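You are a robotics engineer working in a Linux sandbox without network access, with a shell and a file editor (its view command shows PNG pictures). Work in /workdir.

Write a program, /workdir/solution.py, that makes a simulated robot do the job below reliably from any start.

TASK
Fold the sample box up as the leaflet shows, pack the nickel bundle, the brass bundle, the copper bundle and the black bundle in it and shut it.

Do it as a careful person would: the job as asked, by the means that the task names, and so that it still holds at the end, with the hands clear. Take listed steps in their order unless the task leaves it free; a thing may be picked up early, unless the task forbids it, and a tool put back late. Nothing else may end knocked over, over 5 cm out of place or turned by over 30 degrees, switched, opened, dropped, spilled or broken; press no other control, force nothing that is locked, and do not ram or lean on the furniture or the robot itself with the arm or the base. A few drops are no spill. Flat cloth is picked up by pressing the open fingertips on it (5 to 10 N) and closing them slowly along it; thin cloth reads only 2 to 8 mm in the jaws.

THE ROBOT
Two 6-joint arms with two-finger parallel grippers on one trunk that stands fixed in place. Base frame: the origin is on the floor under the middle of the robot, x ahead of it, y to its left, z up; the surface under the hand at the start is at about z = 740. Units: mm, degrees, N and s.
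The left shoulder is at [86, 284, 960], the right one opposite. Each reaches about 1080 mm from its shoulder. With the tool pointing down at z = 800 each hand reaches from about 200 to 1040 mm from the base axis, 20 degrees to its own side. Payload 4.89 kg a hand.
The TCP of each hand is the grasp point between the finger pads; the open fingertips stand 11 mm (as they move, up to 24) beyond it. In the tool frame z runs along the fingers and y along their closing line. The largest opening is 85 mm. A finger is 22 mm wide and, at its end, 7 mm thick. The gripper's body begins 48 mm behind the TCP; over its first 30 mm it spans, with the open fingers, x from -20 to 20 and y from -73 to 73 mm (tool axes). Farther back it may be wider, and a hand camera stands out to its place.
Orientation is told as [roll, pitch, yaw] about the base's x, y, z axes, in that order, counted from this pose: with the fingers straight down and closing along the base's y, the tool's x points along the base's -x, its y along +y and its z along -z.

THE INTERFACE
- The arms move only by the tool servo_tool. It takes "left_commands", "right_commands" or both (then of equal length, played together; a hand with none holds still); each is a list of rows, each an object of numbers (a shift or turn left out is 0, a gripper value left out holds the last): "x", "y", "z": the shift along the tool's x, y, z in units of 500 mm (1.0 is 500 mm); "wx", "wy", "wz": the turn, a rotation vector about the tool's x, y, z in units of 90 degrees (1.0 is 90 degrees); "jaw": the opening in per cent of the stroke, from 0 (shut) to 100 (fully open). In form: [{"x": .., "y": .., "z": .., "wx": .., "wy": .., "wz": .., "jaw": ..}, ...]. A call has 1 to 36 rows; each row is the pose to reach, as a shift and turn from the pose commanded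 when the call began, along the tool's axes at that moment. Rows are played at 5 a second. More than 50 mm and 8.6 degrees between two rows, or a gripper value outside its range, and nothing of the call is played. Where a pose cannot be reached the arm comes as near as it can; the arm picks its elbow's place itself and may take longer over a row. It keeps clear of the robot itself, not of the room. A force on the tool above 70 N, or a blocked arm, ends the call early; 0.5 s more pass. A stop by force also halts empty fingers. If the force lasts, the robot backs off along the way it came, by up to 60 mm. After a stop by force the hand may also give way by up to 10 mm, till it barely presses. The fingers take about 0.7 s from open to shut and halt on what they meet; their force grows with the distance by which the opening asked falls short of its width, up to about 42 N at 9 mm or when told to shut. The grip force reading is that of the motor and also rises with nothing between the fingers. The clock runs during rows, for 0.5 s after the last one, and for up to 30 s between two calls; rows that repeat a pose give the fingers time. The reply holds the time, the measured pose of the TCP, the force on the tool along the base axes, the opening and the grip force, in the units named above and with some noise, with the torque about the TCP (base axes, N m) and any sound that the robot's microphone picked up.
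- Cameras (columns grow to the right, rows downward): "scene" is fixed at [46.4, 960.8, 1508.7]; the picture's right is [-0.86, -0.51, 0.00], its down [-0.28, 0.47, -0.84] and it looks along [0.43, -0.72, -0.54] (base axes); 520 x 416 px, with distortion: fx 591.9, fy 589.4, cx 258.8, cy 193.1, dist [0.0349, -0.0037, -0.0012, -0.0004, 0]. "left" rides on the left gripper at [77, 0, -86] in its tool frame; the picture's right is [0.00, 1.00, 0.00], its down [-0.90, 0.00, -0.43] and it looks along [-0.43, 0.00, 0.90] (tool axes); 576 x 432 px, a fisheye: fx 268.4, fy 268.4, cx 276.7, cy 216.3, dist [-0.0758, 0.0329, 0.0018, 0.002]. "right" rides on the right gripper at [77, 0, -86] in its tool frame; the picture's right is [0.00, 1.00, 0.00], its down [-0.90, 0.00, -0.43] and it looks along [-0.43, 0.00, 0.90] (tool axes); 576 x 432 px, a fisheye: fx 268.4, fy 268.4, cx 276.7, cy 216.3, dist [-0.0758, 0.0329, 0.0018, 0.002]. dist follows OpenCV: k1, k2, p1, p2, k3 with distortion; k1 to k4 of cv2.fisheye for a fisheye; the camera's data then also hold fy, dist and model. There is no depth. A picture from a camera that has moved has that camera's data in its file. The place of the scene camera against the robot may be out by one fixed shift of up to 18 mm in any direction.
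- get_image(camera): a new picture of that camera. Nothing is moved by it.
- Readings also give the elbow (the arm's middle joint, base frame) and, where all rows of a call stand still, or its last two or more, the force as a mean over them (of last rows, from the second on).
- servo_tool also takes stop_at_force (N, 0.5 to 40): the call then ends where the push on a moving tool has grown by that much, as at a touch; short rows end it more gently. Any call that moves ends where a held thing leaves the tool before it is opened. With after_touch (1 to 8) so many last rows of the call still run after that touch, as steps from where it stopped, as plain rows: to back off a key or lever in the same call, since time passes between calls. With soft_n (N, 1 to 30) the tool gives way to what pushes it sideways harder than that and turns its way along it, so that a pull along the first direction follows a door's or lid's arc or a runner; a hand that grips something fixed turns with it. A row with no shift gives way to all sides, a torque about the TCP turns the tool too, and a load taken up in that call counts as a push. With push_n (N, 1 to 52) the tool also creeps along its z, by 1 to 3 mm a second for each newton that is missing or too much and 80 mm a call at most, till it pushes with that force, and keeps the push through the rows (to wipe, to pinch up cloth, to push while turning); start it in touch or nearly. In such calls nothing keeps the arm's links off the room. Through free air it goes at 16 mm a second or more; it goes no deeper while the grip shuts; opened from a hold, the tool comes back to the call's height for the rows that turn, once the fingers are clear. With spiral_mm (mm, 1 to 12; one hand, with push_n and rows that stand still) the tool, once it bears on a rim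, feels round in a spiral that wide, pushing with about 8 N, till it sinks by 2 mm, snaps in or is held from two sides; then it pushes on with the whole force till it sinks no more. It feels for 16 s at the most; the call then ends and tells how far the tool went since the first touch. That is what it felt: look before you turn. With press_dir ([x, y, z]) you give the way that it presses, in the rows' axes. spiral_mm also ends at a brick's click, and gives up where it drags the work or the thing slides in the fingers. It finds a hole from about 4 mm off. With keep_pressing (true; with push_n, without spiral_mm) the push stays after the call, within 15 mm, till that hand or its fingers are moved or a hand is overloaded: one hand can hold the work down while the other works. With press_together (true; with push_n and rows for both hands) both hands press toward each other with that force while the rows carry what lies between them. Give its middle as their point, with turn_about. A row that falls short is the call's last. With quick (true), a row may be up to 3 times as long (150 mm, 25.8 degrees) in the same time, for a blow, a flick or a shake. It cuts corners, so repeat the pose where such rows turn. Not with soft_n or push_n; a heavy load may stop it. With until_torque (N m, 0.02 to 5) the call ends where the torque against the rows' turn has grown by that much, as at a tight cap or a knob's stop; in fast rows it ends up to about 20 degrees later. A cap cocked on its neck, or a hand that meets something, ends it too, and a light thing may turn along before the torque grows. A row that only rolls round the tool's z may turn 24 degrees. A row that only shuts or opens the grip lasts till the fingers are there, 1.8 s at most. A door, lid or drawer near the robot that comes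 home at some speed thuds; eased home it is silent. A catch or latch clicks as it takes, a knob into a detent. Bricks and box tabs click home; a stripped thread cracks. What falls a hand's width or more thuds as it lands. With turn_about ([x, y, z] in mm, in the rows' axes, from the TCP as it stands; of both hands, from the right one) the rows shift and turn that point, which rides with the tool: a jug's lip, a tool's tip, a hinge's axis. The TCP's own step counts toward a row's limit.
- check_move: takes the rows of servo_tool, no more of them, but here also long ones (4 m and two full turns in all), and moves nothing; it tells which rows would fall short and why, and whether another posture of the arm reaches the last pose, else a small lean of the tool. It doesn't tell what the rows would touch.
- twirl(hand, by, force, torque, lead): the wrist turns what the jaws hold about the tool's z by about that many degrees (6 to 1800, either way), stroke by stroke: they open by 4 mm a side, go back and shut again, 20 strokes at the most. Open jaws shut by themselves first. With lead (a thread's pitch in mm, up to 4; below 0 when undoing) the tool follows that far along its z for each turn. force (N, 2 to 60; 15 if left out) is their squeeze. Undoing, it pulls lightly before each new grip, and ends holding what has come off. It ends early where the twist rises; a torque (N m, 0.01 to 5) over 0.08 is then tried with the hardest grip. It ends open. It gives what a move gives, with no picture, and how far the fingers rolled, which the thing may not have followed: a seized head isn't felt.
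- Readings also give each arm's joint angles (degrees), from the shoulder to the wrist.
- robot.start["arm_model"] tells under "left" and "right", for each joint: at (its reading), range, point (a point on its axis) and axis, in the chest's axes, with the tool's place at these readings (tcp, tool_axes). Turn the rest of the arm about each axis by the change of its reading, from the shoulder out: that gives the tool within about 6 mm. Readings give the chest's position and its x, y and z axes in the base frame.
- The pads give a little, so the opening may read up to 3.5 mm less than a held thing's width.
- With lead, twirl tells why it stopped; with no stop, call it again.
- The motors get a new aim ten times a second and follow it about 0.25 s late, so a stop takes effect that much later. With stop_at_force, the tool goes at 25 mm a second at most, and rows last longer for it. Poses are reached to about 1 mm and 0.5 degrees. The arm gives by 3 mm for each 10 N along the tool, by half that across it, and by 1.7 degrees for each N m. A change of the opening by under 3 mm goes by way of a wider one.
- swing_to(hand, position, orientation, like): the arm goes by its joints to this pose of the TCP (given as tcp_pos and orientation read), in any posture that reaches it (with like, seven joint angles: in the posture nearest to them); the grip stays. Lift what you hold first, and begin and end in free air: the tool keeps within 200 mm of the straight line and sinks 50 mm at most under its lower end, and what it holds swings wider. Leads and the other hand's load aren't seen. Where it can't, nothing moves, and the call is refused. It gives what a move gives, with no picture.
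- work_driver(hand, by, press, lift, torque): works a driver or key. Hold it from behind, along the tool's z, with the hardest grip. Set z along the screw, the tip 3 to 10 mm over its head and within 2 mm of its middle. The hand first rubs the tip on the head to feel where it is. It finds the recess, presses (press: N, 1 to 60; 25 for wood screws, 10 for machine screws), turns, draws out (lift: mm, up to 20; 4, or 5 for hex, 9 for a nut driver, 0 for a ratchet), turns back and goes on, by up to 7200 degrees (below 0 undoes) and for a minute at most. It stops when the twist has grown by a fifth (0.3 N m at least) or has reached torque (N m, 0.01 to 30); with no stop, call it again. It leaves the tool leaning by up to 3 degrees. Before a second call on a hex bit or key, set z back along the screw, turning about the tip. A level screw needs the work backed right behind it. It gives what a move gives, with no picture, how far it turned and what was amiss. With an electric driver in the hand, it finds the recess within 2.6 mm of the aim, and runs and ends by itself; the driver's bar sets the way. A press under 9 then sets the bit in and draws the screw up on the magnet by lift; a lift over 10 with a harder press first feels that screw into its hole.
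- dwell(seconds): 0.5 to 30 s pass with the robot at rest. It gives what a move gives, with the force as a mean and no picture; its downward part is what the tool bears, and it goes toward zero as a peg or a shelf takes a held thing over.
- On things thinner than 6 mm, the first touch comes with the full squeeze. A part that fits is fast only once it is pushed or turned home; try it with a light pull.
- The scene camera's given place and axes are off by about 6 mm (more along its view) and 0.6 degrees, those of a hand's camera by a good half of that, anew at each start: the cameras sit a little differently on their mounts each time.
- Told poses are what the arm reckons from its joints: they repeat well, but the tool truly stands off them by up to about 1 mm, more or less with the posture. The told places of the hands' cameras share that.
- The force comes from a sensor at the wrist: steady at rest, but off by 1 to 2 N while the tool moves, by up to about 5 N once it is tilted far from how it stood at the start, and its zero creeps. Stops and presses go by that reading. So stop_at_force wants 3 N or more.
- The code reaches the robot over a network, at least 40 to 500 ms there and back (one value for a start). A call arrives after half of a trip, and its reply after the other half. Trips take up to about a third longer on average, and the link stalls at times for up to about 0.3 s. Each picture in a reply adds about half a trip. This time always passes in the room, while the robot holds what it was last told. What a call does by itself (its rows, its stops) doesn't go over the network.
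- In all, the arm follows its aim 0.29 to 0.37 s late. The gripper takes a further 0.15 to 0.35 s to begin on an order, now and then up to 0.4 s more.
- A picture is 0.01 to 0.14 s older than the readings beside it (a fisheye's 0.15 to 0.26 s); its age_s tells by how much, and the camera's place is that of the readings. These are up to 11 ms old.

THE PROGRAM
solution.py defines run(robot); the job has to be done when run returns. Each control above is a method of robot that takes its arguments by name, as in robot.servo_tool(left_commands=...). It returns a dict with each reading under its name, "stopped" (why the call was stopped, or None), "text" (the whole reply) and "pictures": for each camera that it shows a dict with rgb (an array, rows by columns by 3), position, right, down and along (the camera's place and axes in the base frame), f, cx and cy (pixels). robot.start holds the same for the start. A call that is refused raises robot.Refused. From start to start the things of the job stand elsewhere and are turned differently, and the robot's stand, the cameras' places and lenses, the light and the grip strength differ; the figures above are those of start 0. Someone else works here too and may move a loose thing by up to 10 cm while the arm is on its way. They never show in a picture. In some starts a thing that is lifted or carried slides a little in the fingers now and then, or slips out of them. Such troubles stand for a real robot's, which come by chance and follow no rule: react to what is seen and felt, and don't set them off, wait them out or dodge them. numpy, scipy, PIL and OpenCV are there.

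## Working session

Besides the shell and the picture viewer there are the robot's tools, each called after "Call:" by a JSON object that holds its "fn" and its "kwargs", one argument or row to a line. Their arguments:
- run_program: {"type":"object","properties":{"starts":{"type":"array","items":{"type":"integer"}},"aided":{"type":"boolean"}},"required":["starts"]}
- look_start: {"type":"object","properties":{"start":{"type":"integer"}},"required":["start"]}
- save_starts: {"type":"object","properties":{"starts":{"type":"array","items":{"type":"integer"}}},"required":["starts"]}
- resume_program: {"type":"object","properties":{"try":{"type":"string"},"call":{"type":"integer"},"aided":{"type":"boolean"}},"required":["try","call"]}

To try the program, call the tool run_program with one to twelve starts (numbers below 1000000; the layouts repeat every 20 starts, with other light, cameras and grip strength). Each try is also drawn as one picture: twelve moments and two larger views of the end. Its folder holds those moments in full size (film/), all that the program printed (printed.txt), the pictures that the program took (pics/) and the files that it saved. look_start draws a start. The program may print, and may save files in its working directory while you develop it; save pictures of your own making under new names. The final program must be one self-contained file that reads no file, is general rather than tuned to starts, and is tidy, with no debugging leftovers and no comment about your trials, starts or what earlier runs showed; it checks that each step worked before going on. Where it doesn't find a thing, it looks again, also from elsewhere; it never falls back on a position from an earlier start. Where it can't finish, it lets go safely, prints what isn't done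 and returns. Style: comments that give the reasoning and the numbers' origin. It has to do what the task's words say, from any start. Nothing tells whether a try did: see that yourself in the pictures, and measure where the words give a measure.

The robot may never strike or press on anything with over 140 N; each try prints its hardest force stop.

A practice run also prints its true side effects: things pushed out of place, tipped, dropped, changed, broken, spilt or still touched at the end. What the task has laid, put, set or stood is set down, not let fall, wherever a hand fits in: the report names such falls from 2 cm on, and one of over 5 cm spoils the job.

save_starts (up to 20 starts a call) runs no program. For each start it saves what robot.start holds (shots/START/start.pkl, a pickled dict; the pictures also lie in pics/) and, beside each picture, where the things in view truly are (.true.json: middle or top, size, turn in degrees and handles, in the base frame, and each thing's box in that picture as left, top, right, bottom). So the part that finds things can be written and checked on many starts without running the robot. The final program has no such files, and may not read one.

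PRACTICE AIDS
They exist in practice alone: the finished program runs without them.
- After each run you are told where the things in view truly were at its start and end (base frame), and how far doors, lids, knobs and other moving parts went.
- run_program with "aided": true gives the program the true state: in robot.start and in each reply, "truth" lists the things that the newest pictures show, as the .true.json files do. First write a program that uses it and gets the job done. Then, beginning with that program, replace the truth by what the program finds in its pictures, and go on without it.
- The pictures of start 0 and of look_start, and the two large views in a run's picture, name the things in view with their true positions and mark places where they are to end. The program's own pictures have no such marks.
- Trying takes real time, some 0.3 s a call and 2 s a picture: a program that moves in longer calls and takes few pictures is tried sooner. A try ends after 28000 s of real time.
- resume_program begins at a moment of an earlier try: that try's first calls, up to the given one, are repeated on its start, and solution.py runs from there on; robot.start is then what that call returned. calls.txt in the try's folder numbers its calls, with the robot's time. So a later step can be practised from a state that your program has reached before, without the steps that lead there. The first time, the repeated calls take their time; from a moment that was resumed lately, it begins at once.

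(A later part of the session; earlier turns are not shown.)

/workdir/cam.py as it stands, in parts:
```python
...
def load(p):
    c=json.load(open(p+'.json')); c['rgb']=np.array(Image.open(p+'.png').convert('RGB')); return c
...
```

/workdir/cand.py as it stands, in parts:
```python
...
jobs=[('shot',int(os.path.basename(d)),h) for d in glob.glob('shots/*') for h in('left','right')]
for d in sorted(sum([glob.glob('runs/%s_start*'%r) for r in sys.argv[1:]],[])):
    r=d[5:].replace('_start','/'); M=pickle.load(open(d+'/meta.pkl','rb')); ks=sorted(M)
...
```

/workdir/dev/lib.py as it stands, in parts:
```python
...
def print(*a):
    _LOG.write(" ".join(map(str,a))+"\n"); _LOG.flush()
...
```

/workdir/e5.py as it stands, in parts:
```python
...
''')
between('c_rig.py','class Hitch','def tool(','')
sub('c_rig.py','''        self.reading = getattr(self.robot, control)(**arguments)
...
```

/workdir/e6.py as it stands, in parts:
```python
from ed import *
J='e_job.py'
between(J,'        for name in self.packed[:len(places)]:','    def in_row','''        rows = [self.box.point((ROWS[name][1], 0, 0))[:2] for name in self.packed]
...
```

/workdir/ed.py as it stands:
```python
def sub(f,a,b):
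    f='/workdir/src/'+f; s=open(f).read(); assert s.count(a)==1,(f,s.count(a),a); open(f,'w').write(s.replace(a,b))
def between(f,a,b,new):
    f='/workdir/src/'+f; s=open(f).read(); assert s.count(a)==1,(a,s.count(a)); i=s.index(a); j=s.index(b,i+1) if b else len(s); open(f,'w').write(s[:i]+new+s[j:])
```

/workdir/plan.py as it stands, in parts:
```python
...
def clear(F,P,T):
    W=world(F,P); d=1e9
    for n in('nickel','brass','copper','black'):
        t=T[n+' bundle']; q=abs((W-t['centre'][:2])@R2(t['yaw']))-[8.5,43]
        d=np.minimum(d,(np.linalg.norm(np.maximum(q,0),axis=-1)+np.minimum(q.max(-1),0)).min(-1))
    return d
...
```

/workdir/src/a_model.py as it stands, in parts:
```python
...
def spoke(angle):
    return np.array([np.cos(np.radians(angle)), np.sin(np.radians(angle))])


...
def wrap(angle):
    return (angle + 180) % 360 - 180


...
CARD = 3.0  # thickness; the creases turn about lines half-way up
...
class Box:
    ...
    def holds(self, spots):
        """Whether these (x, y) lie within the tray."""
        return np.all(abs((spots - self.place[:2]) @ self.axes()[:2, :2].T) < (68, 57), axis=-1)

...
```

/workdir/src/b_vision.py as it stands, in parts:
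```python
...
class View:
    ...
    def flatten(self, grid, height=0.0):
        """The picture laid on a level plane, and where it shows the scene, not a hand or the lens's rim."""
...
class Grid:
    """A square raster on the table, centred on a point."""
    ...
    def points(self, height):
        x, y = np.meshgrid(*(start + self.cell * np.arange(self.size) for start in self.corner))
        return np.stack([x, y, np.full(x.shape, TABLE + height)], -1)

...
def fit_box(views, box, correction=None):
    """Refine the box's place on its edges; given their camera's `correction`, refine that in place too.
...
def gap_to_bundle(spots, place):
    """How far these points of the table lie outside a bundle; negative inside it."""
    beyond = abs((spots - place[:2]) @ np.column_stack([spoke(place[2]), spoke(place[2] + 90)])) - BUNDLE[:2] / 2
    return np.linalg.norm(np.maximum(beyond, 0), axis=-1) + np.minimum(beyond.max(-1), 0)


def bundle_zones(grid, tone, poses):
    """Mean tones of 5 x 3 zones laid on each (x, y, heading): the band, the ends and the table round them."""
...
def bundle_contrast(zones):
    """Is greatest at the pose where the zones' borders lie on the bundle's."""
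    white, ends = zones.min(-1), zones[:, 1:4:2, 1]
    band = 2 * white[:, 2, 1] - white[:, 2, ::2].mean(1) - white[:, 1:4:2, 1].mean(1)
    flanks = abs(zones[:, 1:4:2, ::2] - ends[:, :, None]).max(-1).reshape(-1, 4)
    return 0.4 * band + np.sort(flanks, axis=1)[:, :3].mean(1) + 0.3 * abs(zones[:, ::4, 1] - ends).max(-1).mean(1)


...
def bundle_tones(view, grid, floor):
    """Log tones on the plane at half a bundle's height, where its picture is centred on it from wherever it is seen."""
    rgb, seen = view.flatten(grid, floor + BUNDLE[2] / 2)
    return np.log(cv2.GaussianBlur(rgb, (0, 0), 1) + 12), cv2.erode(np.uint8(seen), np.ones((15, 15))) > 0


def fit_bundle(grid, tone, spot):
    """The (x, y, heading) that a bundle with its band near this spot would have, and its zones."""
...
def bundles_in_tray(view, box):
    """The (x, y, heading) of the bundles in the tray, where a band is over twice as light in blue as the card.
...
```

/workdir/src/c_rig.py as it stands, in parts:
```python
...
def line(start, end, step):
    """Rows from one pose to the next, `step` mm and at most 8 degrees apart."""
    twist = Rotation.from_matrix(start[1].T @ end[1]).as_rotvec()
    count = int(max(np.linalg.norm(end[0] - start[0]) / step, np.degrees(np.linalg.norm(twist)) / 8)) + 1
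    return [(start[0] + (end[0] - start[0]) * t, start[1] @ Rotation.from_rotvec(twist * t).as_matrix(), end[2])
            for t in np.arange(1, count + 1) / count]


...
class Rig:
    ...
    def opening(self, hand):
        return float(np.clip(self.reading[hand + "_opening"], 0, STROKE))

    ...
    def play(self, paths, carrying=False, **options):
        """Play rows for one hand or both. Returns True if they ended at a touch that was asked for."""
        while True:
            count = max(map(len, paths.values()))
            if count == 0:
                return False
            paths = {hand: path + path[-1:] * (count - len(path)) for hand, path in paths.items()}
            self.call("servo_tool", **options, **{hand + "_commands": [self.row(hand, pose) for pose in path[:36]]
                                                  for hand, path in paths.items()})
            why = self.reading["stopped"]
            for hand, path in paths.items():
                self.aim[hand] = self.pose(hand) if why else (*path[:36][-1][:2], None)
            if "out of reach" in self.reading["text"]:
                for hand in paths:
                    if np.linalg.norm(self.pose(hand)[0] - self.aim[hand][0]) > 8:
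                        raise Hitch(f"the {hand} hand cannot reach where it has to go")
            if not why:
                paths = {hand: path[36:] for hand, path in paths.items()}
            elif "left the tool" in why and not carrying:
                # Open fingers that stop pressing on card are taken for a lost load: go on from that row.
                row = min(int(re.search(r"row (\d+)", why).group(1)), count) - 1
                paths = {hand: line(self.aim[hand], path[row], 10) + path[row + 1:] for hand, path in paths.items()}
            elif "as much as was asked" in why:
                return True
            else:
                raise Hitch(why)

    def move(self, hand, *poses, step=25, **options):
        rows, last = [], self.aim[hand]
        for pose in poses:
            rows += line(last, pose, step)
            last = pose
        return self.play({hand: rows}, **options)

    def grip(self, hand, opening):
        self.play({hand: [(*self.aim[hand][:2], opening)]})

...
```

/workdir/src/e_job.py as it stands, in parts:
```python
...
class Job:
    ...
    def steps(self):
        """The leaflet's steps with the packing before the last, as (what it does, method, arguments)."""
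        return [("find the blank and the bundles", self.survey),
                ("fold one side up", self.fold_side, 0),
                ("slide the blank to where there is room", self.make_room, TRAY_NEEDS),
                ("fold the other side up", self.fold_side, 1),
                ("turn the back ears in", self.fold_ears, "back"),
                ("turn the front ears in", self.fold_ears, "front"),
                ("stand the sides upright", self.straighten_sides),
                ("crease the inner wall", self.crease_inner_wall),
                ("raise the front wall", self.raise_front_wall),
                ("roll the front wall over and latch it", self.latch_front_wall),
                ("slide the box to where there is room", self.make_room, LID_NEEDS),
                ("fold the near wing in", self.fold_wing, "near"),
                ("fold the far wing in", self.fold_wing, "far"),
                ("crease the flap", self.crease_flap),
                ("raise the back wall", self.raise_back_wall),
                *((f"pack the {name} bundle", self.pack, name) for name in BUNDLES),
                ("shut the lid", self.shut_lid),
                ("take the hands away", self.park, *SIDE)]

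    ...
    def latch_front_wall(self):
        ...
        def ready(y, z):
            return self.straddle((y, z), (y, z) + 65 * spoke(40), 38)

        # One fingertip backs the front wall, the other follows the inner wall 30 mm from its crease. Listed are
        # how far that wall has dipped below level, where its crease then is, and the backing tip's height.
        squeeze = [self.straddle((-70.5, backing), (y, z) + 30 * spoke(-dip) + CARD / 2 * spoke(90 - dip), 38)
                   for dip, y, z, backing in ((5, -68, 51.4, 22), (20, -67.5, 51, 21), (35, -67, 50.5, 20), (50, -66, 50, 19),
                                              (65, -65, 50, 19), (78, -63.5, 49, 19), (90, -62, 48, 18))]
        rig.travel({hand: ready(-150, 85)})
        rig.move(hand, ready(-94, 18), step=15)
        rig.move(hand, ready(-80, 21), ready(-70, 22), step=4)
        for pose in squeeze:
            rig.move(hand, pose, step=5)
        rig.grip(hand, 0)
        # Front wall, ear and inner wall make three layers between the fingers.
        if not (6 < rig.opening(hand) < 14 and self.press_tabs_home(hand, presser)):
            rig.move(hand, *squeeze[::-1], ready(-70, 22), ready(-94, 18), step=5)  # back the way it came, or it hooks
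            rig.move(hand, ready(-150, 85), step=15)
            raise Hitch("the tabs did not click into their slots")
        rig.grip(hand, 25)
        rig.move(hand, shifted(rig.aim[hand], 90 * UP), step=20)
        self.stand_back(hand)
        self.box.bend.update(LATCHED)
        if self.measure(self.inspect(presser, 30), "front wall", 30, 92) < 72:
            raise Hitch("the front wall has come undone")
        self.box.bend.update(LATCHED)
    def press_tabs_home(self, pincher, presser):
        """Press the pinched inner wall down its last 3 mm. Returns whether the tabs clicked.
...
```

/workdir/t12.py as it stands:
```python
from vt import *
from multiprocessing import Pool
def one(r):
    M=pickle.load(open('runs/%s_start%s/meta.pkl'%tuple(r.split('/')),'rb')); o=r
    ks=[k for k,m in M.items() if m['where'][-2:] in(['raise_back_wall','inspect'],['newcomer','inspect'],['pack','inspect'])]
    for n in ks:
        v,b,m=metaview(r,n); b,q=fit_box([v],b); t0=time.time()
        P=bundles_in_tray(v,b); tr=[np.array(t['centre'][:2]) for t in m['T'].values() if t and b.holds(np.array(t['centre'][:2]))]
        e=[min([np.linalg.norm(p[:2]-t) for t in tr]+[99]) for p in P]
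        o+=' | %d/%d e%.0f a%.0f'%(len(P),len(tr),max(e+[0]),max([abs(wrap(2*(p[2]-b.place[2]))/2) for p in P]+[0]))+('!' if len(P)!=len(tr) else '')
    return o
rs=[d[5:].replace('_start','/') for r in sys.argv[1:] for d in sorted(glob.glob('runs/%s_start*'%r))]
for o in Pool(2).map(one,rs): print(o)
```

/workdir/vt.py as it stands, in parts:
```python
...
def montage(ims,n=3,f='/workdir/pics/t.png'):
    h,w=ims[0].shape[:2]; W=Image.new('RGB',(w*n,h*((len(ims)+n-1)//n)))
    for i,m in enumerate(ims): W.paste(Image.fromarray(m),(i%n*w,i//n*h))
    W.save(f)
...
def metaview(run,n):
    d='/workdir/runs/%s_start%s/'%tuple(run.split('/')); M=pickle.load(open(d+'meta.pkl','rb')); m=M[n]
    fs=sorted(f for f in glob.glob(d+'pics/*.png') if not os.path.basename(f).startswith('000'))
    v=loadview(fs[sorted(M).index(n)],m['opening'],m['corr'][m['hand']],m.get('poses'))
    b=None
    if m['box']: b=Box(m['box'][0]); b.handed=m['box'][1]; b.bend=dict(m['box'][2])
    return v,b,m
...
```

```bash
cd /workdir && python t12.py 038; cat > t19.py <<'E'
from vt import *
ims=[]
for a in sys.argv[1:]:
    r,j=a.split(':'); M=pickle.load(open('runs/%s_start%s/meta.pkl'%tuple(r.split('/')),'rb'))
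    n=[k for k,m in M.items() if m['where'][-2:]==['newcomer','inspect']][int(j)]
    v,b,m=metaview(r,n); b,q=fit_box([v],b)
    g=Grid(b.place,100,0.5); im=v.flatten(g,12)[0].astype(np.uint8).copy()
    for p in bundles_in_tray(v,b):
        c=p[:2]+np.array([(-43,-8.5),(43,-8.5),(43,8.5),(-43,8.5)])@np.array([spoke(p[2]),spoke(p[2]+90)]); cv2.polylines(im,[((c-g.corner)/.5).astype(np.int32)],True,(0,255,0))
    grid=Grid(b.place,160,1.5); tone,seen=bundle_tones(v,grid,CARD); pts=grid.points(0)[...,:2]; blue=cv2.GaussianBlur(tone[...,2],(0,0),3); left=seen&b.holds(pts); md=np.median(blue[left])
    print(a,'median %.2f max %.2f'%(md,blue[left].max()),[(k,(bundle_zones(grid,tone,np.array([[*t['centre'][:2],t['yaw']+90]]))[0,:,:,2]-md).round(2).tolist()) for k,t in m['T'].items() if b.holds(np.array(t['centre'][:2]))])
    ims.append(im)
montage(ims,3)
E
python t19.py 038/41:0 038/43:1 038/43:3
```

```text
038/40 | 0/0 e0 a0 | 1/1 e0 a1 | 2/2 e1 a6 | 3/3 e2 a6 | 4/4 e2 a6
038/41 | 0/0 e0 a0 | 0/1 e0 a0! | 0/1 e0 a0! | 0/1 e0 a0! | 0/1 e0 a0!
038/42 | 0/0 e0 a0 | 1/1 e2 a2 | 2/2 e2 a3 | 3/3 e3 a3 | 4/4 e2 a3
038/43 | 0/0 e0 a0 | 1/1 e1 a2 | 1/2 e1 a2! | 1/2 e1 a2! | 1/2 e0 a2! | 2/2 e24 a12 | 3/3 e3 a2 | 4/4 e4 a4
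038/44 | 0/0 e0 a0 | 1/1 e1 a2 | 2/2 e2 a2 | 3/3 e2 a2 | 4/4 e2 a5
038/45 | 0/0 e0 a0 | 1/1 e2 a2 | 2/2 e1 a2 | 3/3 e3 a3 | 4/4 e2 a6
038/46 | 0/0 e0 a0 | 1/1 e2 a0 | 2/2 e2 a4 | 3/3 e2 a4 | 4/4 e2 a5
038/47 | 0/0 e0 a0 | 1/1 e2 a1 | 2/2 e2 a2 | 3/3 e4 a2 | 4/4 e2 a2
038/54 | 0/0 e0 a0 | 1/1 e2 a2 | 2/2 e1 a3 | 3/3 e3 a4 | 4/4 e3 a3
038/55 | 0/0 e0 a0 | 1/1 e1 a1 | 2/2 e2 a5 | 3/3 e2 a5 | 4/4 e2 a25
038/56 | 0/0 e0 a0 | 1/1 e2 a0 | 2/2 e2 a1 | 3/3 e4 a2 | 4/4 e3 a4
038/57 | 0/0 e0 a0 | 1/1 e1 a1 | 2/2 e1 a1 | 3/3 e4 a1 | 4/4 e3 a1
038/41:0 median 4.03 max 4.70 [('nickel', [[-0.25999999046325684, -0.5299999713897705, -0.7200000286102295], [-0.36000001430511475, 0.4699999988079071, -0.8600000143051147], [-0.3199999928474426, 0.6600000262260437, -0.800000011920929], [-0.1899999976158142, 0.6600000262260437, -0.8500000238418579], [-0.25999999046325684, -0.5600000023841858, -0.800000011920929]])]
038/43:1 median 4.01 max 4.81 [('nickel', [[-0.7099999785423279, -0.6200000047683716, -0.4699999988079071], [-0.800000011920929, 0.7300000190734863, -0.5], [-0.800000011920929, 0.6800000071525574, -0.5199999809265137], [-0.9300000071525574, 0.8199999928474426, -0.5], [-0.8899999856948853, -0.5, -0.3199999928474426]]), ('brass', [[-0.019999999552965164, -0.20999999344348907, -0.28999999165534973], [-0.07999999821186066, -0.03999999910593033, -0.5199999809265137], [0.019999999552965164, 0.8100000023841858, -0.5199999809265137], [0.0, -0.03999999910593033, -0.550000011920929], [-0.03999999910593033, -0.33000001311302185, -0.4699999988079071]])]
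038/43:3 median 3.95 max 4.77 [('nickel', [[-0.5899999737739563, -0.6000000238418579, -0.4399999976158142], [-0.6800000071525574, 0.699999988079071, -0.4699999988079071], [-0.6700000166893005, 0.6499999761581421, -0.5199999809265137], [-0.8399999737739563, 0.8299999833106995, -0.46000000834465027], [-0.7599999904632568, -0.5400000214576721, -0.3100000023841858]]), ('brass', [[0.029999999329447746, -0.17000000178813934, -0.27000001072883606], [-0.03999999910593033, -0.05999999865889549, -0.47999998927116394], [0.029999999329447746, 0.8100000023841858, -0.5400000214576721], [0.009999999776482582, -0.05000000074505806, -0.5400000214576721], [-0.07000000029802322, -0.28999999165534973, -0.44999998807907104]])]
```

View /workdir/pics/t.png

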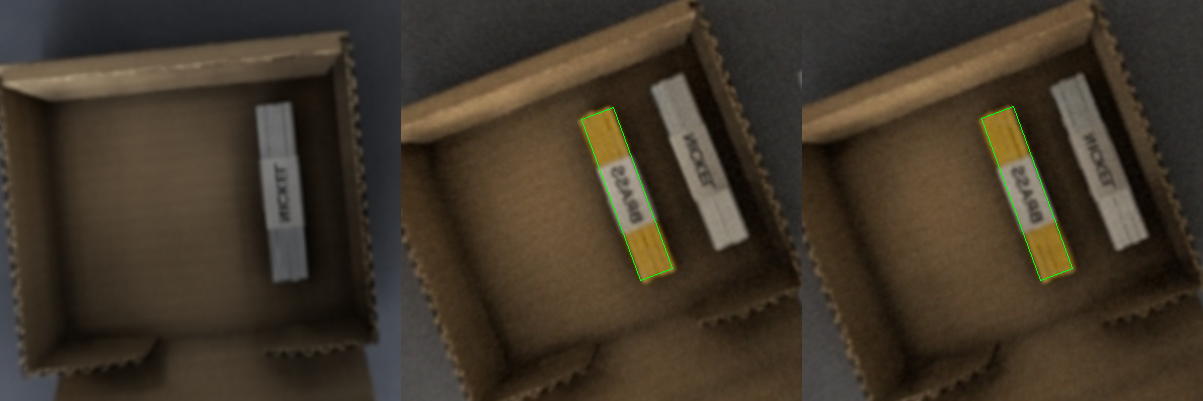

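```bash
cd /workdir && python - <<'E'
from ed import *
between('b_vision.py','def bundles_in_tray',None,'''def bundles_in_tray(view, box):
    """The (x, y, heading) of the bundles in the tray.

    In light and in the walls' shade, a band is over twice as light in blue as the card round it, and far less warm.
    Bands may touch, so a bundle is fitted to every such spot, and the clearest fits that do not overlap are kept.
    """
    grid = Grid(box.place, 160, 1.5)
    tone, seen = bundle_tones(view, grid, CARD)
    points, cool = grid.points(0)[..., :2], cv2.GaussianBlur(tone[..., 2] - tone[..., 0], (0, 0), 3)
    left, fits, places = seen & box.holds(points), [], []
    limit = np.median(cool[left]) + 0.25 if left.any() else 0
    left &= cool > limit
    while left.any():
        spot = points[left][cool[left].argmax()]
        fits.append(fit_bundle(grid, tone, spot))
        left &= np.linalg.norm(points - spot, axis=-1) > 12
    for place, zones in sorted(fits, key=lambda fit: -bundle_contrast(fit[1][None])[0]):
        red, _, blue = zones[2, 1]
        DBG.append((place,blue - np.percentile(zones[:, ::2, 2], 30),blue - red -limit+.25,bundle_contrast(zones[None])[0]))
        if (box.holds(place[:2]) and blue - np.percentile(zones[:, ::2, 2], 30) > 0.7 and blue - red > limit
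                and all(gap_to_bundle(place[:2], other) > 3 for other in places)):
            places.append(place)
    return places
DBG=[]
''')
E
cat > t12.py <<'E'
from vt import *
from multiprocessing import Pool
def one(r):
    M=pickle.load(open('runs/%s_start%s/meta.pkl'%tuple(r.split('/')),'rb')); o=r; good=[]; bad=[]
    ks=[k for k,m in M.items() if m['where'][-2:] in(['raise_back_wall','inspect'],['newcomer','inspect'],['pack','inspect'])]
    for n in ks:
        v,b,m=metaview(r,n); b,q=fit_box([v],b); t0=time.time(); D=globals().get('DBG',[]); D.clear()
        P=bundles_in_tray(v,b); tr=[np.array(t['centre'][:2]) for t in m['T'].values() if t and b.holds(np.array(t['centre'][:2]))]
        e=[min([np.linalg.norm(p[:2]-t) for t in tr]+[99]) for p in P]
        o+=' | %d/%d e%.0f a%.0f %.1fs'%(len(P),len(tr),max(e+[0]),max([abs(wrap(2*(p[2]-b.place[2]))/2) for p in P]+[0]),time.time()-t0)+('!' if len(P)!=len(tr) else '')
        for p,*f in D:
            d=min([np.linalg.norm(p[:2]-t) for t in tr]+[99])
            if any(p is q for q in P) and d<6: good.append(f)
            elif d>6 and b.holds(p[:2]) and all(gap_to_bundle(p[:2],q)>3 for q in P if q is not p): bad.append(f)
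    return o,good,bad
rs=[d[5:].replace('_start','/') for r in sys.argv[1:] for d in sorted(glob.glob('runs/%s_start*'%r))]
R=Pool(2).map(one,rs)
for o in R:
    if o[0].count('|')>1: print(o[0])
for k in(1,2):
    F=np.array(sum([r[k] for r in R],[])); print(len(F))
    if len(F):
        for q in(0,5,50,95,100): print(q,np.percentile(F,q,axis=0))
E
python t12.py 037 038
```

```text
037/18 | 0/0 e0 a0 0.0s | 1/1 e1 a1 0.4s | 2/2 e2 a1 0.6s | 3/3 e3 a1 0.7s | 4/4 e3 a4 0.8s
037/27 | 0/0 e0 a0 0.0s | 1/1 e2 a1 0.4s | 2/2 e2 a3 0.6s
037/29 | 0/0 e0 a0 0.0s | 1/1 e1 a2 0.5s | 2/2 e2 a2 0.6s | 3/3 e2 a2 0.7s | 4/4 e2 a2 0.9s
037/31 | 0/0 e0 a0 0.0s | 1/1 e0 a1 0.5s | 2/2 e1 a2 0.6s | 3/3 e3 a2 0.8s | 4/4 e2 a3 0.8s
037/32 | 0/0 e0 a0 0.0s | 1/1 e2 a1 0.5s | 2/2 e3 a1 0.7s | 3/3 e4 a1 0.8s | 4/4 e3 a2 1.0s | 4/4 e4 a3 1.0s | 4/4 e4 a2 1.0s | 4/4 e3 a1 1.0s
037/33 | 0/0 e0 a0 0.0s | 1/1 e1 a1 0.5s | 2/2 e1 a3 0.6s | 3/3 e3 a3 0.8s | 4/4 e3 a4 0.9s
037/39 | 0/0 e0 a0 0.0s | 1/1 e2 a1 0.4s | 2/2 e1 a6 0.5s | 3/3 e2 a6 0.7s | 4/4 e3 a6 0.9s
038/40 | 0/0 e0 a0 0.0s | 1/1 e0 a1 0.4s | 2/2 e0 a6 0.7s | 3/3 e3 a6 0.9s | 4/4 e2 a12 1.0s
038/41 | 0/0 e0 a0 0.0s | 1/1 e1 a1 0.5s | 1/1 e3 a1 0.5s | 1/1 e3 a1 0.5s | 1/1 e3 a1 0.5s
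038/42 | 0/0 e0 a0 0.0s | 1/1 e2 a2 0.4s | 2/2 e2 a3 0.9s | 3/3 e3 a3 0.8s | 4/4 e2 a3 0.8s
038/43 | 0/0 e0 a0 0.0s | 1/1 e1 a2 0.5s | 2/2 e1 a2 0.5s | 2/2 e0 a2 0.6s | 2/2 e1 a2 0.6s | 2/2 e1 a2 0.6s | 3/3 e3 a2 0.8s | 4/4 e4 a6 1.0s
038/44 | 0/0 e0 a0 0.0s | 1/1 e1 a2 0.4s | 2/2 e2 a2 0.6s | 3/3 e2 a2 0.9s | 4/4 e2 a5 0.7s
038/45 | 0/0 e0 a0 0.0s | 1/1 e2 a2 0.4s | 2/2 e1 a2 0.8s | 3/3 e3 a3 1.0s | 4/4 e2 a6 1.1s
038/46 | 0/0 e0 a0 0.0s | 1/1 e1 a0 0.5s | 2/2 e2 a4 0.6s | 3/3 e2 a4 0.8s | 4/4 e3 a5 0.9s
038/47 | 0/0 e0 a0 0.0s | 1/1 e2 a1 0.5s | 2/2 e1 a2 0.7s | 3/3 e4 a2 0.8s | 4/4 e2 a2 0.8s
038/54 | 0/0 e0 a0 0.0s | 1/1 e1 a2 0.4s | 2/2 e2 a3 0.5s | 3/3 e3 a4 0.8s | 4/4 e2 a4 0.9s
038/55 | 0/0 e0 a0 0.0s | 1/1 e2 a1 0.4s | 2/2 e2 a5 0.7s | 3/3 e1 a6 0.8s | 4/4 e2 a22 1.0s
038/56 | 0/0 e0 a0 0.0s | 1/1 e2 a0 0.4s | 2/2 e2 a0 0.6s | 3/3 e5 a1 0.9s | 4/4 e3 a4 1.0s
038/57 | 0/0 e0 a0 0.0s | 1/1 e1 a1 0.4s | 2/2 e1 a1 0.5s | 3/3 e4 a1 0.7s | 4/4 e3 a1 0.8s
195
0 [0.95 0.25 1.45]
5 [1.34 0.29 1.66]
50 [1.64 0.36 1.93]
95 [1.86 0.41 2.4 ]
100 [1.97 0.42 2.59]
4
0 [0.08 0.11 0.86]
5 [0.13 0.12 0.86]
50 [0.43 0.18 0.92]
95 [0.48 0.2  1.08]
100 [0.49 0.21 1.1 ]
```

```bash
cd /workdir && python - <<'E'
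from ed import *
between('b_vision.py','def bundles_in_tray',None,'''def bundles_in_tray(view, box):
    """The (x, y, heading) of the bundles in the tray.

    In light and in the walls' shade, a band is less warm than the card, and over twice as light in blue as what is
    beside it. Bands may touch, so a bundle is fitted to every cool spot, and the clearest fits that lie apart are kept.
    """
    grid = Grid(box.place, 160, 1.5)
    tone, seen = bundle_tones(view, grid, CARD)
    points, cool = grid.points(0)[..., :2], cv2.GaussianBlur(tone[..., 2] - tone[..., 0], (0, 0), 3)
    inside, fits, places = box.holds(points), [], []
    left = seen & inside & (cool > np.median(cool[inside]) + 0.17)
    while left.any():
        spot = points[left][cool[left].argmax()]
        fits.append(fit_bundle(grid, tone, spot))
        left &= np.linalg.norm(points - spot, axis=-1) > 12
    for place, zones in sorted(fits, key=lambda fit: -bundle_contrast(fit[1][None])[0]):
        if (box.holds(place[:2]) and zones[2, 1, 2] - np.percentile(zones[:, ::2, 2], 30) > 0.72
                and all(gap_to_bundle(place[:2], other) > 3 for other in places)):
            places.append(place)
    return places
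''')
E
python t12.py 033 037 038 | sed 's/ [0-9.]*s//g' | grep '!\|a[0-9][0-9]\|e[0-9][0-9]'; python t19.py 038/55:3 038/40:3 038/42:3 >/dev/null; W=150 ./P 038/40 9 40 | grep -A12 'latch_front_wall:11[2-4][0-9].*j9' | head -24
```

```text
038/40 | 0/0 e0 a0 | 1/1 e0 a1 | 2/2 e0 a6 | 3/3 e3 a6 | 4/4 e2 a12
038/55 | 0/0 e0 a0 | 1/1 e1 a1 | 2/2 e1 a5 | 3/3 e1 a6 | 4/4 e2 a22
```

View /workdir/pics/t.png

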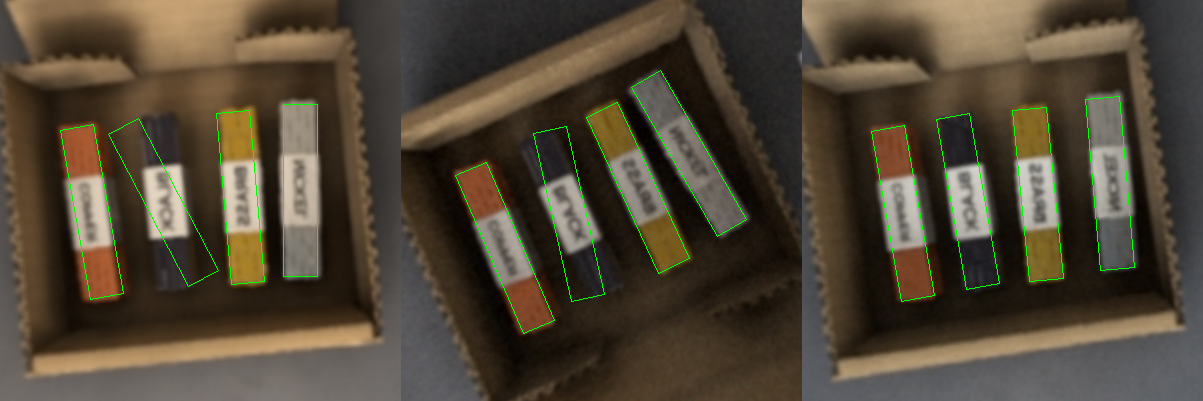

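```bash
cd /workdir && W=150 ./P 038/40 9 100 | cut -d' ' -f4- | sed -n '8,42p'; echo; for s in 41 42 43 44 45 46 47 54 55 56 57; do echo "-- $s"; W=130 ./P 038/$s 9 60 | grep -B1 -A5 'as much as\|force on the tool' | grep press_tabs | cut -d' ' -f4- | sed -n '2,6p' | cut -c1-100; done
```

```text
 F(37.4,-56.3,30.4) F(1,-3,3) j45.9 | FRW=70 NS=80 NFE=91 FS=80 FFE=91 
 F(37.4,-57.3,27.0) F(-0,-1,5) j43.5 | FRW=69 WT=1 IW=108 NS=81 NFE=89 FS=81 FFE=89 
 F(37.6,-59.0,23.9) F(-1,3,2) j43.5 | WT=3 IW=111 NS=85 NFE=90 FS=85 FFE=90 
 F(37.3,-61.6,20.4) F(-2,3,0) j43.5 | FRW=71 WT=6 IW=116 NS=90 FS=90 
 F(37.4,-61.8,20.3) F(-0,5,0) j43.5 | FRW=72 IW=117 NFE=91 FFE=91 
 F(37.4,-61.9,20.3) F(-1,6,0) j43.5 |  
 F(37.4,-67.5,39.5) F(0,-0,0) j65.3 | FRW=51 WT=2 IW=86 NS=78 NFE=88 FS=78 FFE=88 
 F(37.9,-124.4,106.2) F(1,-0,-0) j65.3 |  
tabs did not click into their slots
 F(37.5,-128.1,111.5) F(1,0,-0) j85.3 |  
 F(38.0,-128.6,200.0) F(2,-0,0) j85.3 |  
 R(4.4,21.4,15.6) F(-0,2,1) | box=459,-18,y-20 
 R(4.7,22.3,115.5) F(-1,1,1) |  
 R(4.2,21.7,199.9) F(-1,1,1) |  
 R(60.8,210.1,400.1) F(-0,0,0) F(-75.5,-165.1,400.8) F(0,1,0) |  
LOOK |  
LOOK |  
0.79 [460.5 -15.3  69.8] err(-0.5,3.1,-0.2)
 black err[2.5 2.1 0.5] brass err[-0.2  3.4  3. ] nickel err[ 7.9  5.7 -1.1] copper err[2.4 1.7 7. ]
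 R(259.2,474.0,266.2) F(-0,-0,1) F(-97.7,-501.4,267.1) F(-0,0,0) |  
[0. 0. 0.]
 R(0.5,23.4,109.5) F(-0,2,2) |  
LOOK |  
0.91 [459.5 -20.8  70.4] err(-1.4,-2.5,0.4)
 R(-0.2,25.8,60.6) F(-1,1,2) |  
 R(-0.9,25.9,11.3) F(-1,1,2) |  
 R(-1.0,26.2,8.7) F(0,1,6) |  
 R(-1.1,26.2,8.1) F(7,-1,36) | box=460,-18,y-20 
 F(-87.0,-79.9,144.2) F(0,1,-0) |  
LOOK |  
0.98 [460.8 -18.   69.6] err(-0.7,0.3,-0.4)
 F(37.2,-125.4,105.8) F(2,-0,0) j64.9 |  
 F(36.9,-69.0,38.8) F(1,-1,0) j64.9 |  
 F(37.5,-46.4,43.7) F(1,-5,2) j66.0 | FRW=86 NFE=89 FFE=89 
 F(37.3,-54.0,36.8) F(2,-2,1) j43.2 | FRW=85 WT=5 IW=92 NS=77 NFE=88 box=461,-17,y-21 

-- 41
 R(-45.0,-63.4,52.5) F(1,-1,1) |  STOP row 6 (left hand): the force on the tool changed by as much 
 R(-45.4,-64.6,51.4) F(11,4,35) | WT=60 IW=119 box=466,-106,y-9 
 F(36.7,-65.4,18.0) F(-0,-2,12) j9.2 | FRW=90 WT=62 IW=118 
 F(36.5,-65.7,18.0) F(1,0,2) j9.7 | WT=88 IW=92 BW=-1 NS=89 FS=89 box=467,-107,y-9  heard: click, c
 R(-45.0,-63.9,52.0) F(1,-1,-0) | FRW=89 BW=0 
-- 42
 R(-45.0,-63.3,51.5) F(-1,1,1) | BW=-1 STOP row 6 (right hand): the force on the tool changed by as
 R(-45.9,-64.3,50.2) F(8,6,36) | WT=60 IW=120 BW=-2 box=421,19,y-177 
 F(37.0,-66.0,15.5) F(-1,-2,6) j9.6 | FRW=90 WT=80 IW=100 NS=90 FS=90  heard: click, click
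 R(-44.8,-63.9,51.8) F(-1,0,0) | BW=0 box=422,19,y-177 
 R(-45.0,36.7,121.7) F(-0,0,0) |  
-- 43
 R(-45.8,-63.9,52.4) F(-0,-1,2) | WT=59 STOP row 6 (left hand): the force on the tool changed by as
 R(-45.8,-64.3,51.5) F(9,3,43) | WT=60 IW=120 box=346,60,y8 
 F(37.7,-65.2,17.2) F(-1,-2,6) j9.5 | FRW=90 WT=82 IW=98 BW=-1 NS=89 FS=89 box=346,60,y7  heard: cl
 R(-45.0,-63.7,52.6) F(-0,-0,-1) | BW=0 
 R(-45.4,36.6,122.0) F(-0,-1,-1) |  
-- 44
 R(-44.5,-64.1,51.3) F(1,-2,2) |  STOP row 6 (right hand): the force on the tool changed by as much
 R(-44.8,-64.8,49.5) F(5,4,34) | WT=60 IW=120 
 F(37.9,-69.2,15.2) F(1,-1,9) j9.2 | FRW=90 WT=73 IW=107 box=371,154,y148 
 F(37.8,-69.1,15.1) F(-2,-1,0) j9.6 | WT=82 IW=99 BW=-1 NS=89 FS=89 box=372,154,y148  heard: click,
 R(-45.0,-64.0,50.6) F(0,-2,-0) | IW=98 BW=0 box=371,154,y148 
-- 45
 R(-44.9,-63.9,52.8) F(-0,1,2) | IW=120 STOP row 5 (right hand): the force on the tool changed by a
 R(-45.5,-64.8,51.5) F(8,6,40) | WT=60 IW=119 box=345,19,y163 
 F(37.3,-65.1,16.4) F(1,-2,8) j9.5 | FRW=90 WT=81 IW=99 BW=-1 NS=89 FS=89  heard: click, click
 R(-45.4,-63.0,52.5) F(1,1,1) | BW=0 
 R(-45.7,35.9,123.0) F(0,1,0) |  
-- 46
 R(-45.4,-63.5,52.2) F(-1,-1,0) |  STOP row 5 (right hand): the force on the tool changed by as muc
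 R(-45.7,-64.0,50.7) F(10,2,42) | WT=59 IW=120 
 F(37.3,-65.7,15.8) F(-1,-2,6) j9.6 | FRW=90 WT=80 IW=101 BW=-1 NS=89 FS=89 box=374,-54,y-180  hear
 R(-45.0,-63.6,52.0) F(0,-1,-2) | BW=0 
 R(-45.7,37.3,121.7) F(-1,-2,-2) |  
-- 47
 R(-46.4,-63.3,51.8) F(-0,1,0) | WT=59 STOP row 6 (right hand): the force on the tool changed by as
 R(-46.3,-64.0,50.6) F(8,2,36) | WT=60 IW=119 box=468,38,y-174 
 F(37.3,-64.9,17.1) F(-1,-1,6) j9.6 | FRW=90 WT=82 IW=98 BW=-1 NS=89 FS=89  heard: click, click
 R(-45.8,-63.4,51.7) F(1,1,-2) | BW=0 
 R(-45.7,36.4,121.3) F(-0,0,-1) |  
-- 54
 R(-44.7,-63.6,52.0) F(-1,-1,1) | WT=59 STOP row 6 (right hand): the force on the tool changed by a
 R(-45.0,-64.7,51.0) F(8,3,37) | WT=60 IW=120 box=413,64,y-180 
 F(37.0,-64.7,18.4) F(-0,-3,10) j9.2 | FRW=90 WT=72 IW=108 BW=-1 box=414,64,y-180 
 F(36.6,-64.8,18.3) F(-3,-0,-0) j9.7 | WT=82 IW=99 NS=89 FS=89  heard: click, click
 R(-44.1,-63.7,51.5) F(-0,-1,-0) | BW=0 
-- 55
 R(-46.2,-63.3,51.4) F(0,1,0) |  STOP row 6 (right hand): the force on the tool changed by as much 
 R(-46.2,-64.1,50.3) F(8,5,40) | WT=60 IW=119 box=370,-41,y158 
 F(37.3,-66.8,14.1) F(-1,-1,6) j9.7 | FRW=90 WT=83 IW=98 BW=-1 NS=89 FS=89  heard: click, click
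 R(-45.2,-63.2,50.7) F(0,0,-1) | BW=0 
 R(-46.2,37.1,121.2) F(1,0,-1) |  
-- 56
 R(-45.2,-62.8,51.9) F(-1,2,-0) | box=400,93,y161 STOP row 5 (right hand): the force on the tool ch
 R(-45.6,-64.1,50.7) F(5,7,34) | WT=60 IW=119 box=401,92,y161 
 F(37.3,-65.2,15.4) F(0,-1,8) j9.7 | FRW=90 WT=80 IW=100 BW=-1 NS=89 FS=89  heard: click, click
 R(-45.2,-63.3,52.4) F(-0,0,-1) | BW=0 box=402,92,y161 
 R(-45.1,37.5,121.5) F(-1,1,-1) | IW=101 
-- 57
 R(-45.2,-62.8,52.2) F(-1,-1,2) | IW=120 STOP row 5 (right hand): the force on the tool changed by 
 R(-45.8,-63.6,51.0) F(11,3,46) | WT=60 IW=119 box=350,-75,y-173 
 F(36.5,-65.5,15.6) F(-1,-2,7) j9.6 | FRW=90 WT=82 IW=99 BW=-1 NS=89 FS=89  heard: click, click
 R(-45.1,-63.4,52.1) F(-0,-1,1) | BW=0 
 R(-44.7,36.4,121.9) F(-0,-1,1) |  
```

```bash
cd /workdir && W=170 ./P 038/40 9 12 | cut -d' ' -f4-; W=170 ./P 038/40 8 40 | tail -7; for s in 41 42 43 44 45 46 47 54 55 56 57; do W=130 ./P 038/$s 9 5 | tail -3 | cut -d' ' -f4- | cut -c1-62 | tr '\n' ' '; echo; done
```

```text
call 135 roll the front wall over and latch it  [328s/575]
 F(37.1,-124.7,106.4) F(1,-1,0) j65.3 |  
 F(37.1,-68.3,39.3) F(1,0,1) j65.3 |  
 F(36.9,-45.8,43.7) F(1,-5,2) j66.0 | FRW=86 
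 F(36.9,-54.6,37.0) F(2,-1,2) j43.5 | FRW=87 IW=91 NFE=89 box=461,-18,y-20 
 F(37.2,-56.7,33.6) F(-0,-9,0) j49.3 | FRW=69 IW=97 NS=79 NFE=87 FS=79 FFE=87 STOP row 1 (right hand): the held thing left the tool
 F(37.5,-58.1,32.4) F(-1,-11,1) j46.9 | FRW=67 WT=0 IW=105 NFE=86 FFE=86 
 F(37.4,-56.3,30.4) F(1,-3,3) j45.9 | FRW=70 NS=80 NFE=91 FS=80 FFE=91 
 F(37.4,-57.3,27.0) F(-0,-1,5) j43.5 | FRW=69 WT=1 IW=108 NS=81 NFE=89 FS=81 FFE=89 
 F(37.6,-59.0,23.9) F(-1,3,2) j43.5 | WT=3 IW=111 NS=85 NFE=90 FS=85 FFE=90 
 F(37.3,-61.6,20.4) F(-2,3,0) j43.5 | FRW=71 WT=6 IW=116 NS=90 FS=90 
 F(37.4,-61.8,20.3) F(-0,5,0) j43.5 | FRW=72 IW=117 NFE=91 FFE=91 
#132 322s fold:1001 dwell | NFE=92 FFE=92 
#133 324s fold:1005  F(-0.4,-116.4,119.5) F(1,1,1) | FRW=51 NFE=88 FFE=89 
#134 328s inspect:855  F(-86.6,-79.4,145.1) F(1,-0,-0) |  
#135 328s inspect:856 LOOK |  
  fit 0.98 [462.5 -18.7  69.9] err(-1.7,-0.2,-1.1)
  bend front wall 50.0 true 50.6
== step 9 call 135 roll the front wall over and latch it  [328s/575]
 F(37.8,-69.2,39.2) F(-1,-3,1) j65.6 |    F(37.3,-46.0,43.5) F(-1,-7,2) j65.9 | FRW=83   F(38.0,-54.1,37.2) F(-2,-4,2) j43.2 | FRW=86 IW=91 FS=78 box= 
 F(37.8,-69.5,39.5) F(-1,-2,-1) j64.7 |    F(38.0,-47.0,43.6) F(-1,-5,-1) j65.5 | FRW=80   F(37.8,-54.8,37.1) F(-1,-2,-1) j41.6 | FRW=84 IW=93  
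 F(38.3,-69.0,39.0) F(2,-4,-0) j64.9 |    F(38.1,-45.7,43.3) F(2,-9,0) j65.6 | FRW=89 FFE=89   F(37.7,-54.2,36.6) F(3,-7,2) j43.9 | FRW=88 IW=88 NFE=90  
 F(38.8,-69.5,39.4) F(0,1,1) j64.8 | box=369,152,y148   F(38.2,-46.9,43.5) F(1,-4,0) j65.6 | FRW=82   F(38.4,-54.4,36.7) F(-0,0,1) j43.6 | FRW=85 IW=88 box=369,151 
 F(38.1,-69.0,39.6) F(-0,1,-0) j64.9 |    F(38.1,-45.5,43.5) F(-0,-3,0) j65.6 | FRW=87 NFE=89   F(38.0,-54.3,37.0) F(-1,-0,1) j43.9 | IW=86 FS=78  
 F(36.9,-68.2,38.1) F(0,1,0) j64.8 |    F(37.4,-45.4,42.8) F(1,-3,-0) j65.3 | FRW=84   F(37.3,-53.3,36.4) F(1,0,-0) j43.5 | FRW=86 IW=93 NFE=89 FS=7 
 F(38.2,-68.0,39.4) F(-1,0,0) j65.1 |    F(38.2,-46.0,43.8) F(-1,-5,1) j66.0 | FRW=84 NS=78 FFE=88   F(38.0,-54.3,36.8) F(-1,-2,0) j43.1 | FRW=87 IW=88 NFE=89 FFE 
 F(38.8,-69.0,38.0) F(-0,0,2) j64.8 |    F(37.9,-46.2,42.7) F(-1,-5,2) j65.7 | FRW=86 FFE=89   F(37.9,-54.3,36.2) F(-1,-1,2) j43.3 | FRW=90 IW=92 NFE=90 FFE 
 F(37.7,-69.5,39.6) F(2,-2,0) j65.1 |    F(37.8,-47.1,43.9) F(2,-6,-0) j66.0 | FRW=83   F(38.1,-55.6,36.8) F(1,-3,0) j43.7 | FRW=84 IW=91  
 F(37.7,-69.1,39.0) F(-1,0,-1) j65.6 |    F(37.0,-46.4,43.7) F(-2,-4,-1) j66.4 | FRW=84   F(37.5,-54.3,36.9) F(-1,-2,-1) j43.5 | FRW=86 IW=88 NFE=91 FF 
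 F(38.0,-69.3,38.2) F(0,2,-2) j65.5 |    F(38.0,-46.5,43.3) F(1,-2,-2) j66.2 | FRW=80 FFE=87   F(37.7,-54.5,36.5) F(1,1,-1) j43.7 | FRW=84 WT=6 IW=92 FFE=88 
```

```bash
cd /workdir && python - <<'E'
import numpy as np
sp=lambda a:np.array([np.cos(np.radians(a)),np.sin(np.radians(a))])
for dip,y,z,b in ((5, -68, 51.4, 22), (20, -67.5, 51, 21),(24, -67.5, 51, 21), (35, -67, 50.5, 20),(37, -67, 50.5, 20), (50, -66, 50, 19),(65, -65, 50, 19), (78, -63.5, 49, 19), (90, -62, 48, 18)):
    s=np.array([y,z])+30*sp(-dip)+1.5*sp(90-dip); d=s-(-70.5,b); print(dip,s.round(1),np.linalg.norm(d).round(1),np.degrees(np.arctan2(d[1],d[0])).round(0))
E
for s in 41 42 43 44 45 46 47 54 55 56 57; do W=170 ./P 038/$s 9 9 | tail -4 | cut -d' ' -f6- | sed 's/N[FB]E=[0-9]* //; s/F[FB]E=[0-9]* //; s/[NF]S=[0-9]* //g; s/box=[^ ]* //; s/STOP.*/STOP/' | tr '\n' ' '; echo; done
```

```text
5 [-38.   50.3] 43.1 41.0
20 [-38.8  42.1] 38.1 34.0
24 [-39.5  40.2] 36.5 32.0
35 [-41.6  34.5] 32.4 27.0
37 [-42.1  33.6] 31.5 26.0
50 [-45.6  28. ] 26.5 20.0
65 [-51.   23.4] 20.0 13.0
78 [-55.8  20. ] 14.7 4.0
90 [-60.5  18. ] 10.0 0.0
F(1,-1,10) j39.7 | FRW=87 WT=4 IW=101  F(-2,-3,2) j31.3 | FRW=90 WT=8 IW=113 STOP F(0,2,3) j33.5 | FRW=89 WT=7 IW=114  F(-1,3,6) j27.5 | FRW=90 WT=15 IW=119  
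F(-1,-4,2) j40.0 | FRW=80 WT=4 IW=107  F(-2,-0,0) j32.8 | FRW=84 WT=7 IW=116 STOP F(-2,-1,2) j33.3 | IW=117  F(-1,1,0) j26.5 | FRW=88 WT=8 IW=128 STOP 
F(2,-5,8) j39.4 | FRW=87 WT=4 IW=101  F(4,-6,10) j30.9 | FRW=91 WT=10 IW=109  F(2,-3,12) j27.9 | FRW=90 WT=15 IW=114  F(1,4,12) j24.5 | WT=20 IW=118  
F(1,3,10) j40.0 | WT=6 IW=99  F(0,-1,1) j30.4 | FRW=90 WT=12 IW=108 STOP F(-0,0,2) j47.2 | FRW=86 WT=10 IW=104  F(3,5,13) j27.2 | FRW=90 WT=17 IW=117  
F(1,-0,8) j40.1 | WT=5 IW=99  F(-1,-0,0) j31.6 | FRW=90 WT=10 IW=110 STOP F(1,2,3) j33.3 | IW=112  F(2,3,8) j28.9 | WT=15 IW=116  
F(1,-0,9) j40.3 | FRW=85 WT=1 IW=103  F(-1,1,2) j32.8 | FRW=89 WT=5 IW=118 STOP F(0,3,1) j32.8 |   F(2,8,3) j38.1 | WT=6 IW=122  
F(-0,-2,6) j40.0 | WT=5 IW=98  F(-1,-0,3) j32.9 | FRW=90 WT=8 IW=112  F(0,4,9) j29.1 | WT=14 IW=114  F(1,8,10) j25.7 | WT=20 IW=118  
F(-1,-1,3) j35.1 | FRW=89 WT=4 IW=107 STOP F(1,-3,2) j38.8 | FRW=88 IW=105  F(-0,-2,-1) j32.8 | FRW=90 WT=8 IW=116  F(1,0,6) j29.5 | WT=12 IW=119  
F(2,-1,7) j40.5 | WT=5 IW=100  F(-0,3,2) j36.3 | FRW=85 WT=7 IW=110 STOP F(2,-4,2) j25.5 | FRW=90 WT=8 IW=127  F(2,1,2) j27.1 | WT=10 IW=129  
F(1,2,8) j40.8 | FRW=87 WT=6 IW=97  F(-1,-1,-0) j32.4 | FRW=90 WT=10 IW=111 STOP F(-2,2,2) j32.4 | IW=112  F(-1,5,8) j28.4 | WT=17 IW=115  
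F(0,3,8) j40.3 | WT=4 IW=100  F(-1,3,-0) j32.6 | FRW=88 WT=7 IW=114 STOP F(0,4,1) j32.9 | WT=8 IW=115  F(1,4,3) j28.1 | FRW=90 WT=12 IW=122  
```

```bash
cd /workdir && python - <<'E'
from ed import *
sub('c_rig.py','''                paths = {hand: line(self.aim[hand], path[row], 10) + path[row + 1:] for hand, path in paths.items()}
''','''                paths = {hand: self.resumed(hand, path[row:]) for hand, path in paths.items()}
''')
sub('c_rig.py','''    def move(self, hand''','''    def resumed(self, hand, path):
        """The rest of a path after a stop. Fingers within 3 mm of their aim are left, or they would open wide first."""
        there = path[0][2] and abs(path[0][2] - self.opening(hand)) < 3
        return [(*pose[:2], None) if there and pose[2] == path[0][2] else pose
                for pose in line(self.aim[hand], path[0], 10) + path[1:]]

    def move(self, hand''')
sub('e_job.py','''        for pose in squeeze:
            rig.move(hand, pose, step=5)
        rig.grip(hand, 0)
        # Front wall, ear and inner wall make three layers between the fingers.
        if not (6 < rig.opening(hand) < 14 and self.press_tabs_home(hand, presser)):
            rig.move(hand, *squeeze[::-1], ready(-70, 22), ready(-94, 18), step=5)  # back the way it came, or it hooks
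''','''        for done, pose in enumerate(squeeze, 1):
            rig.move(hand, pose, step=5)
            if rig.opening(hand) > pose[2] + 13:
                break  # the inner wall has slipped off the fingertip and stands edgewise between the fingers
        else:
            rig.grip(hand, 0)
        # Front wall, ear and inner wall make three layers between the fingers.
        if not (6 < rig.opening(hand) < 14 and self.press_tabs_home(hand, presser)):
            rig.move(hand, *squeeze[:done][::-1], ready(-70, 22), ready(-94, 18), step=5)  # as it came, or it hooks
''')
E
./mk && python fake.py | grep -v slipped
```

```text
== DONE [675s/2]
== DONE [733s/3]
```

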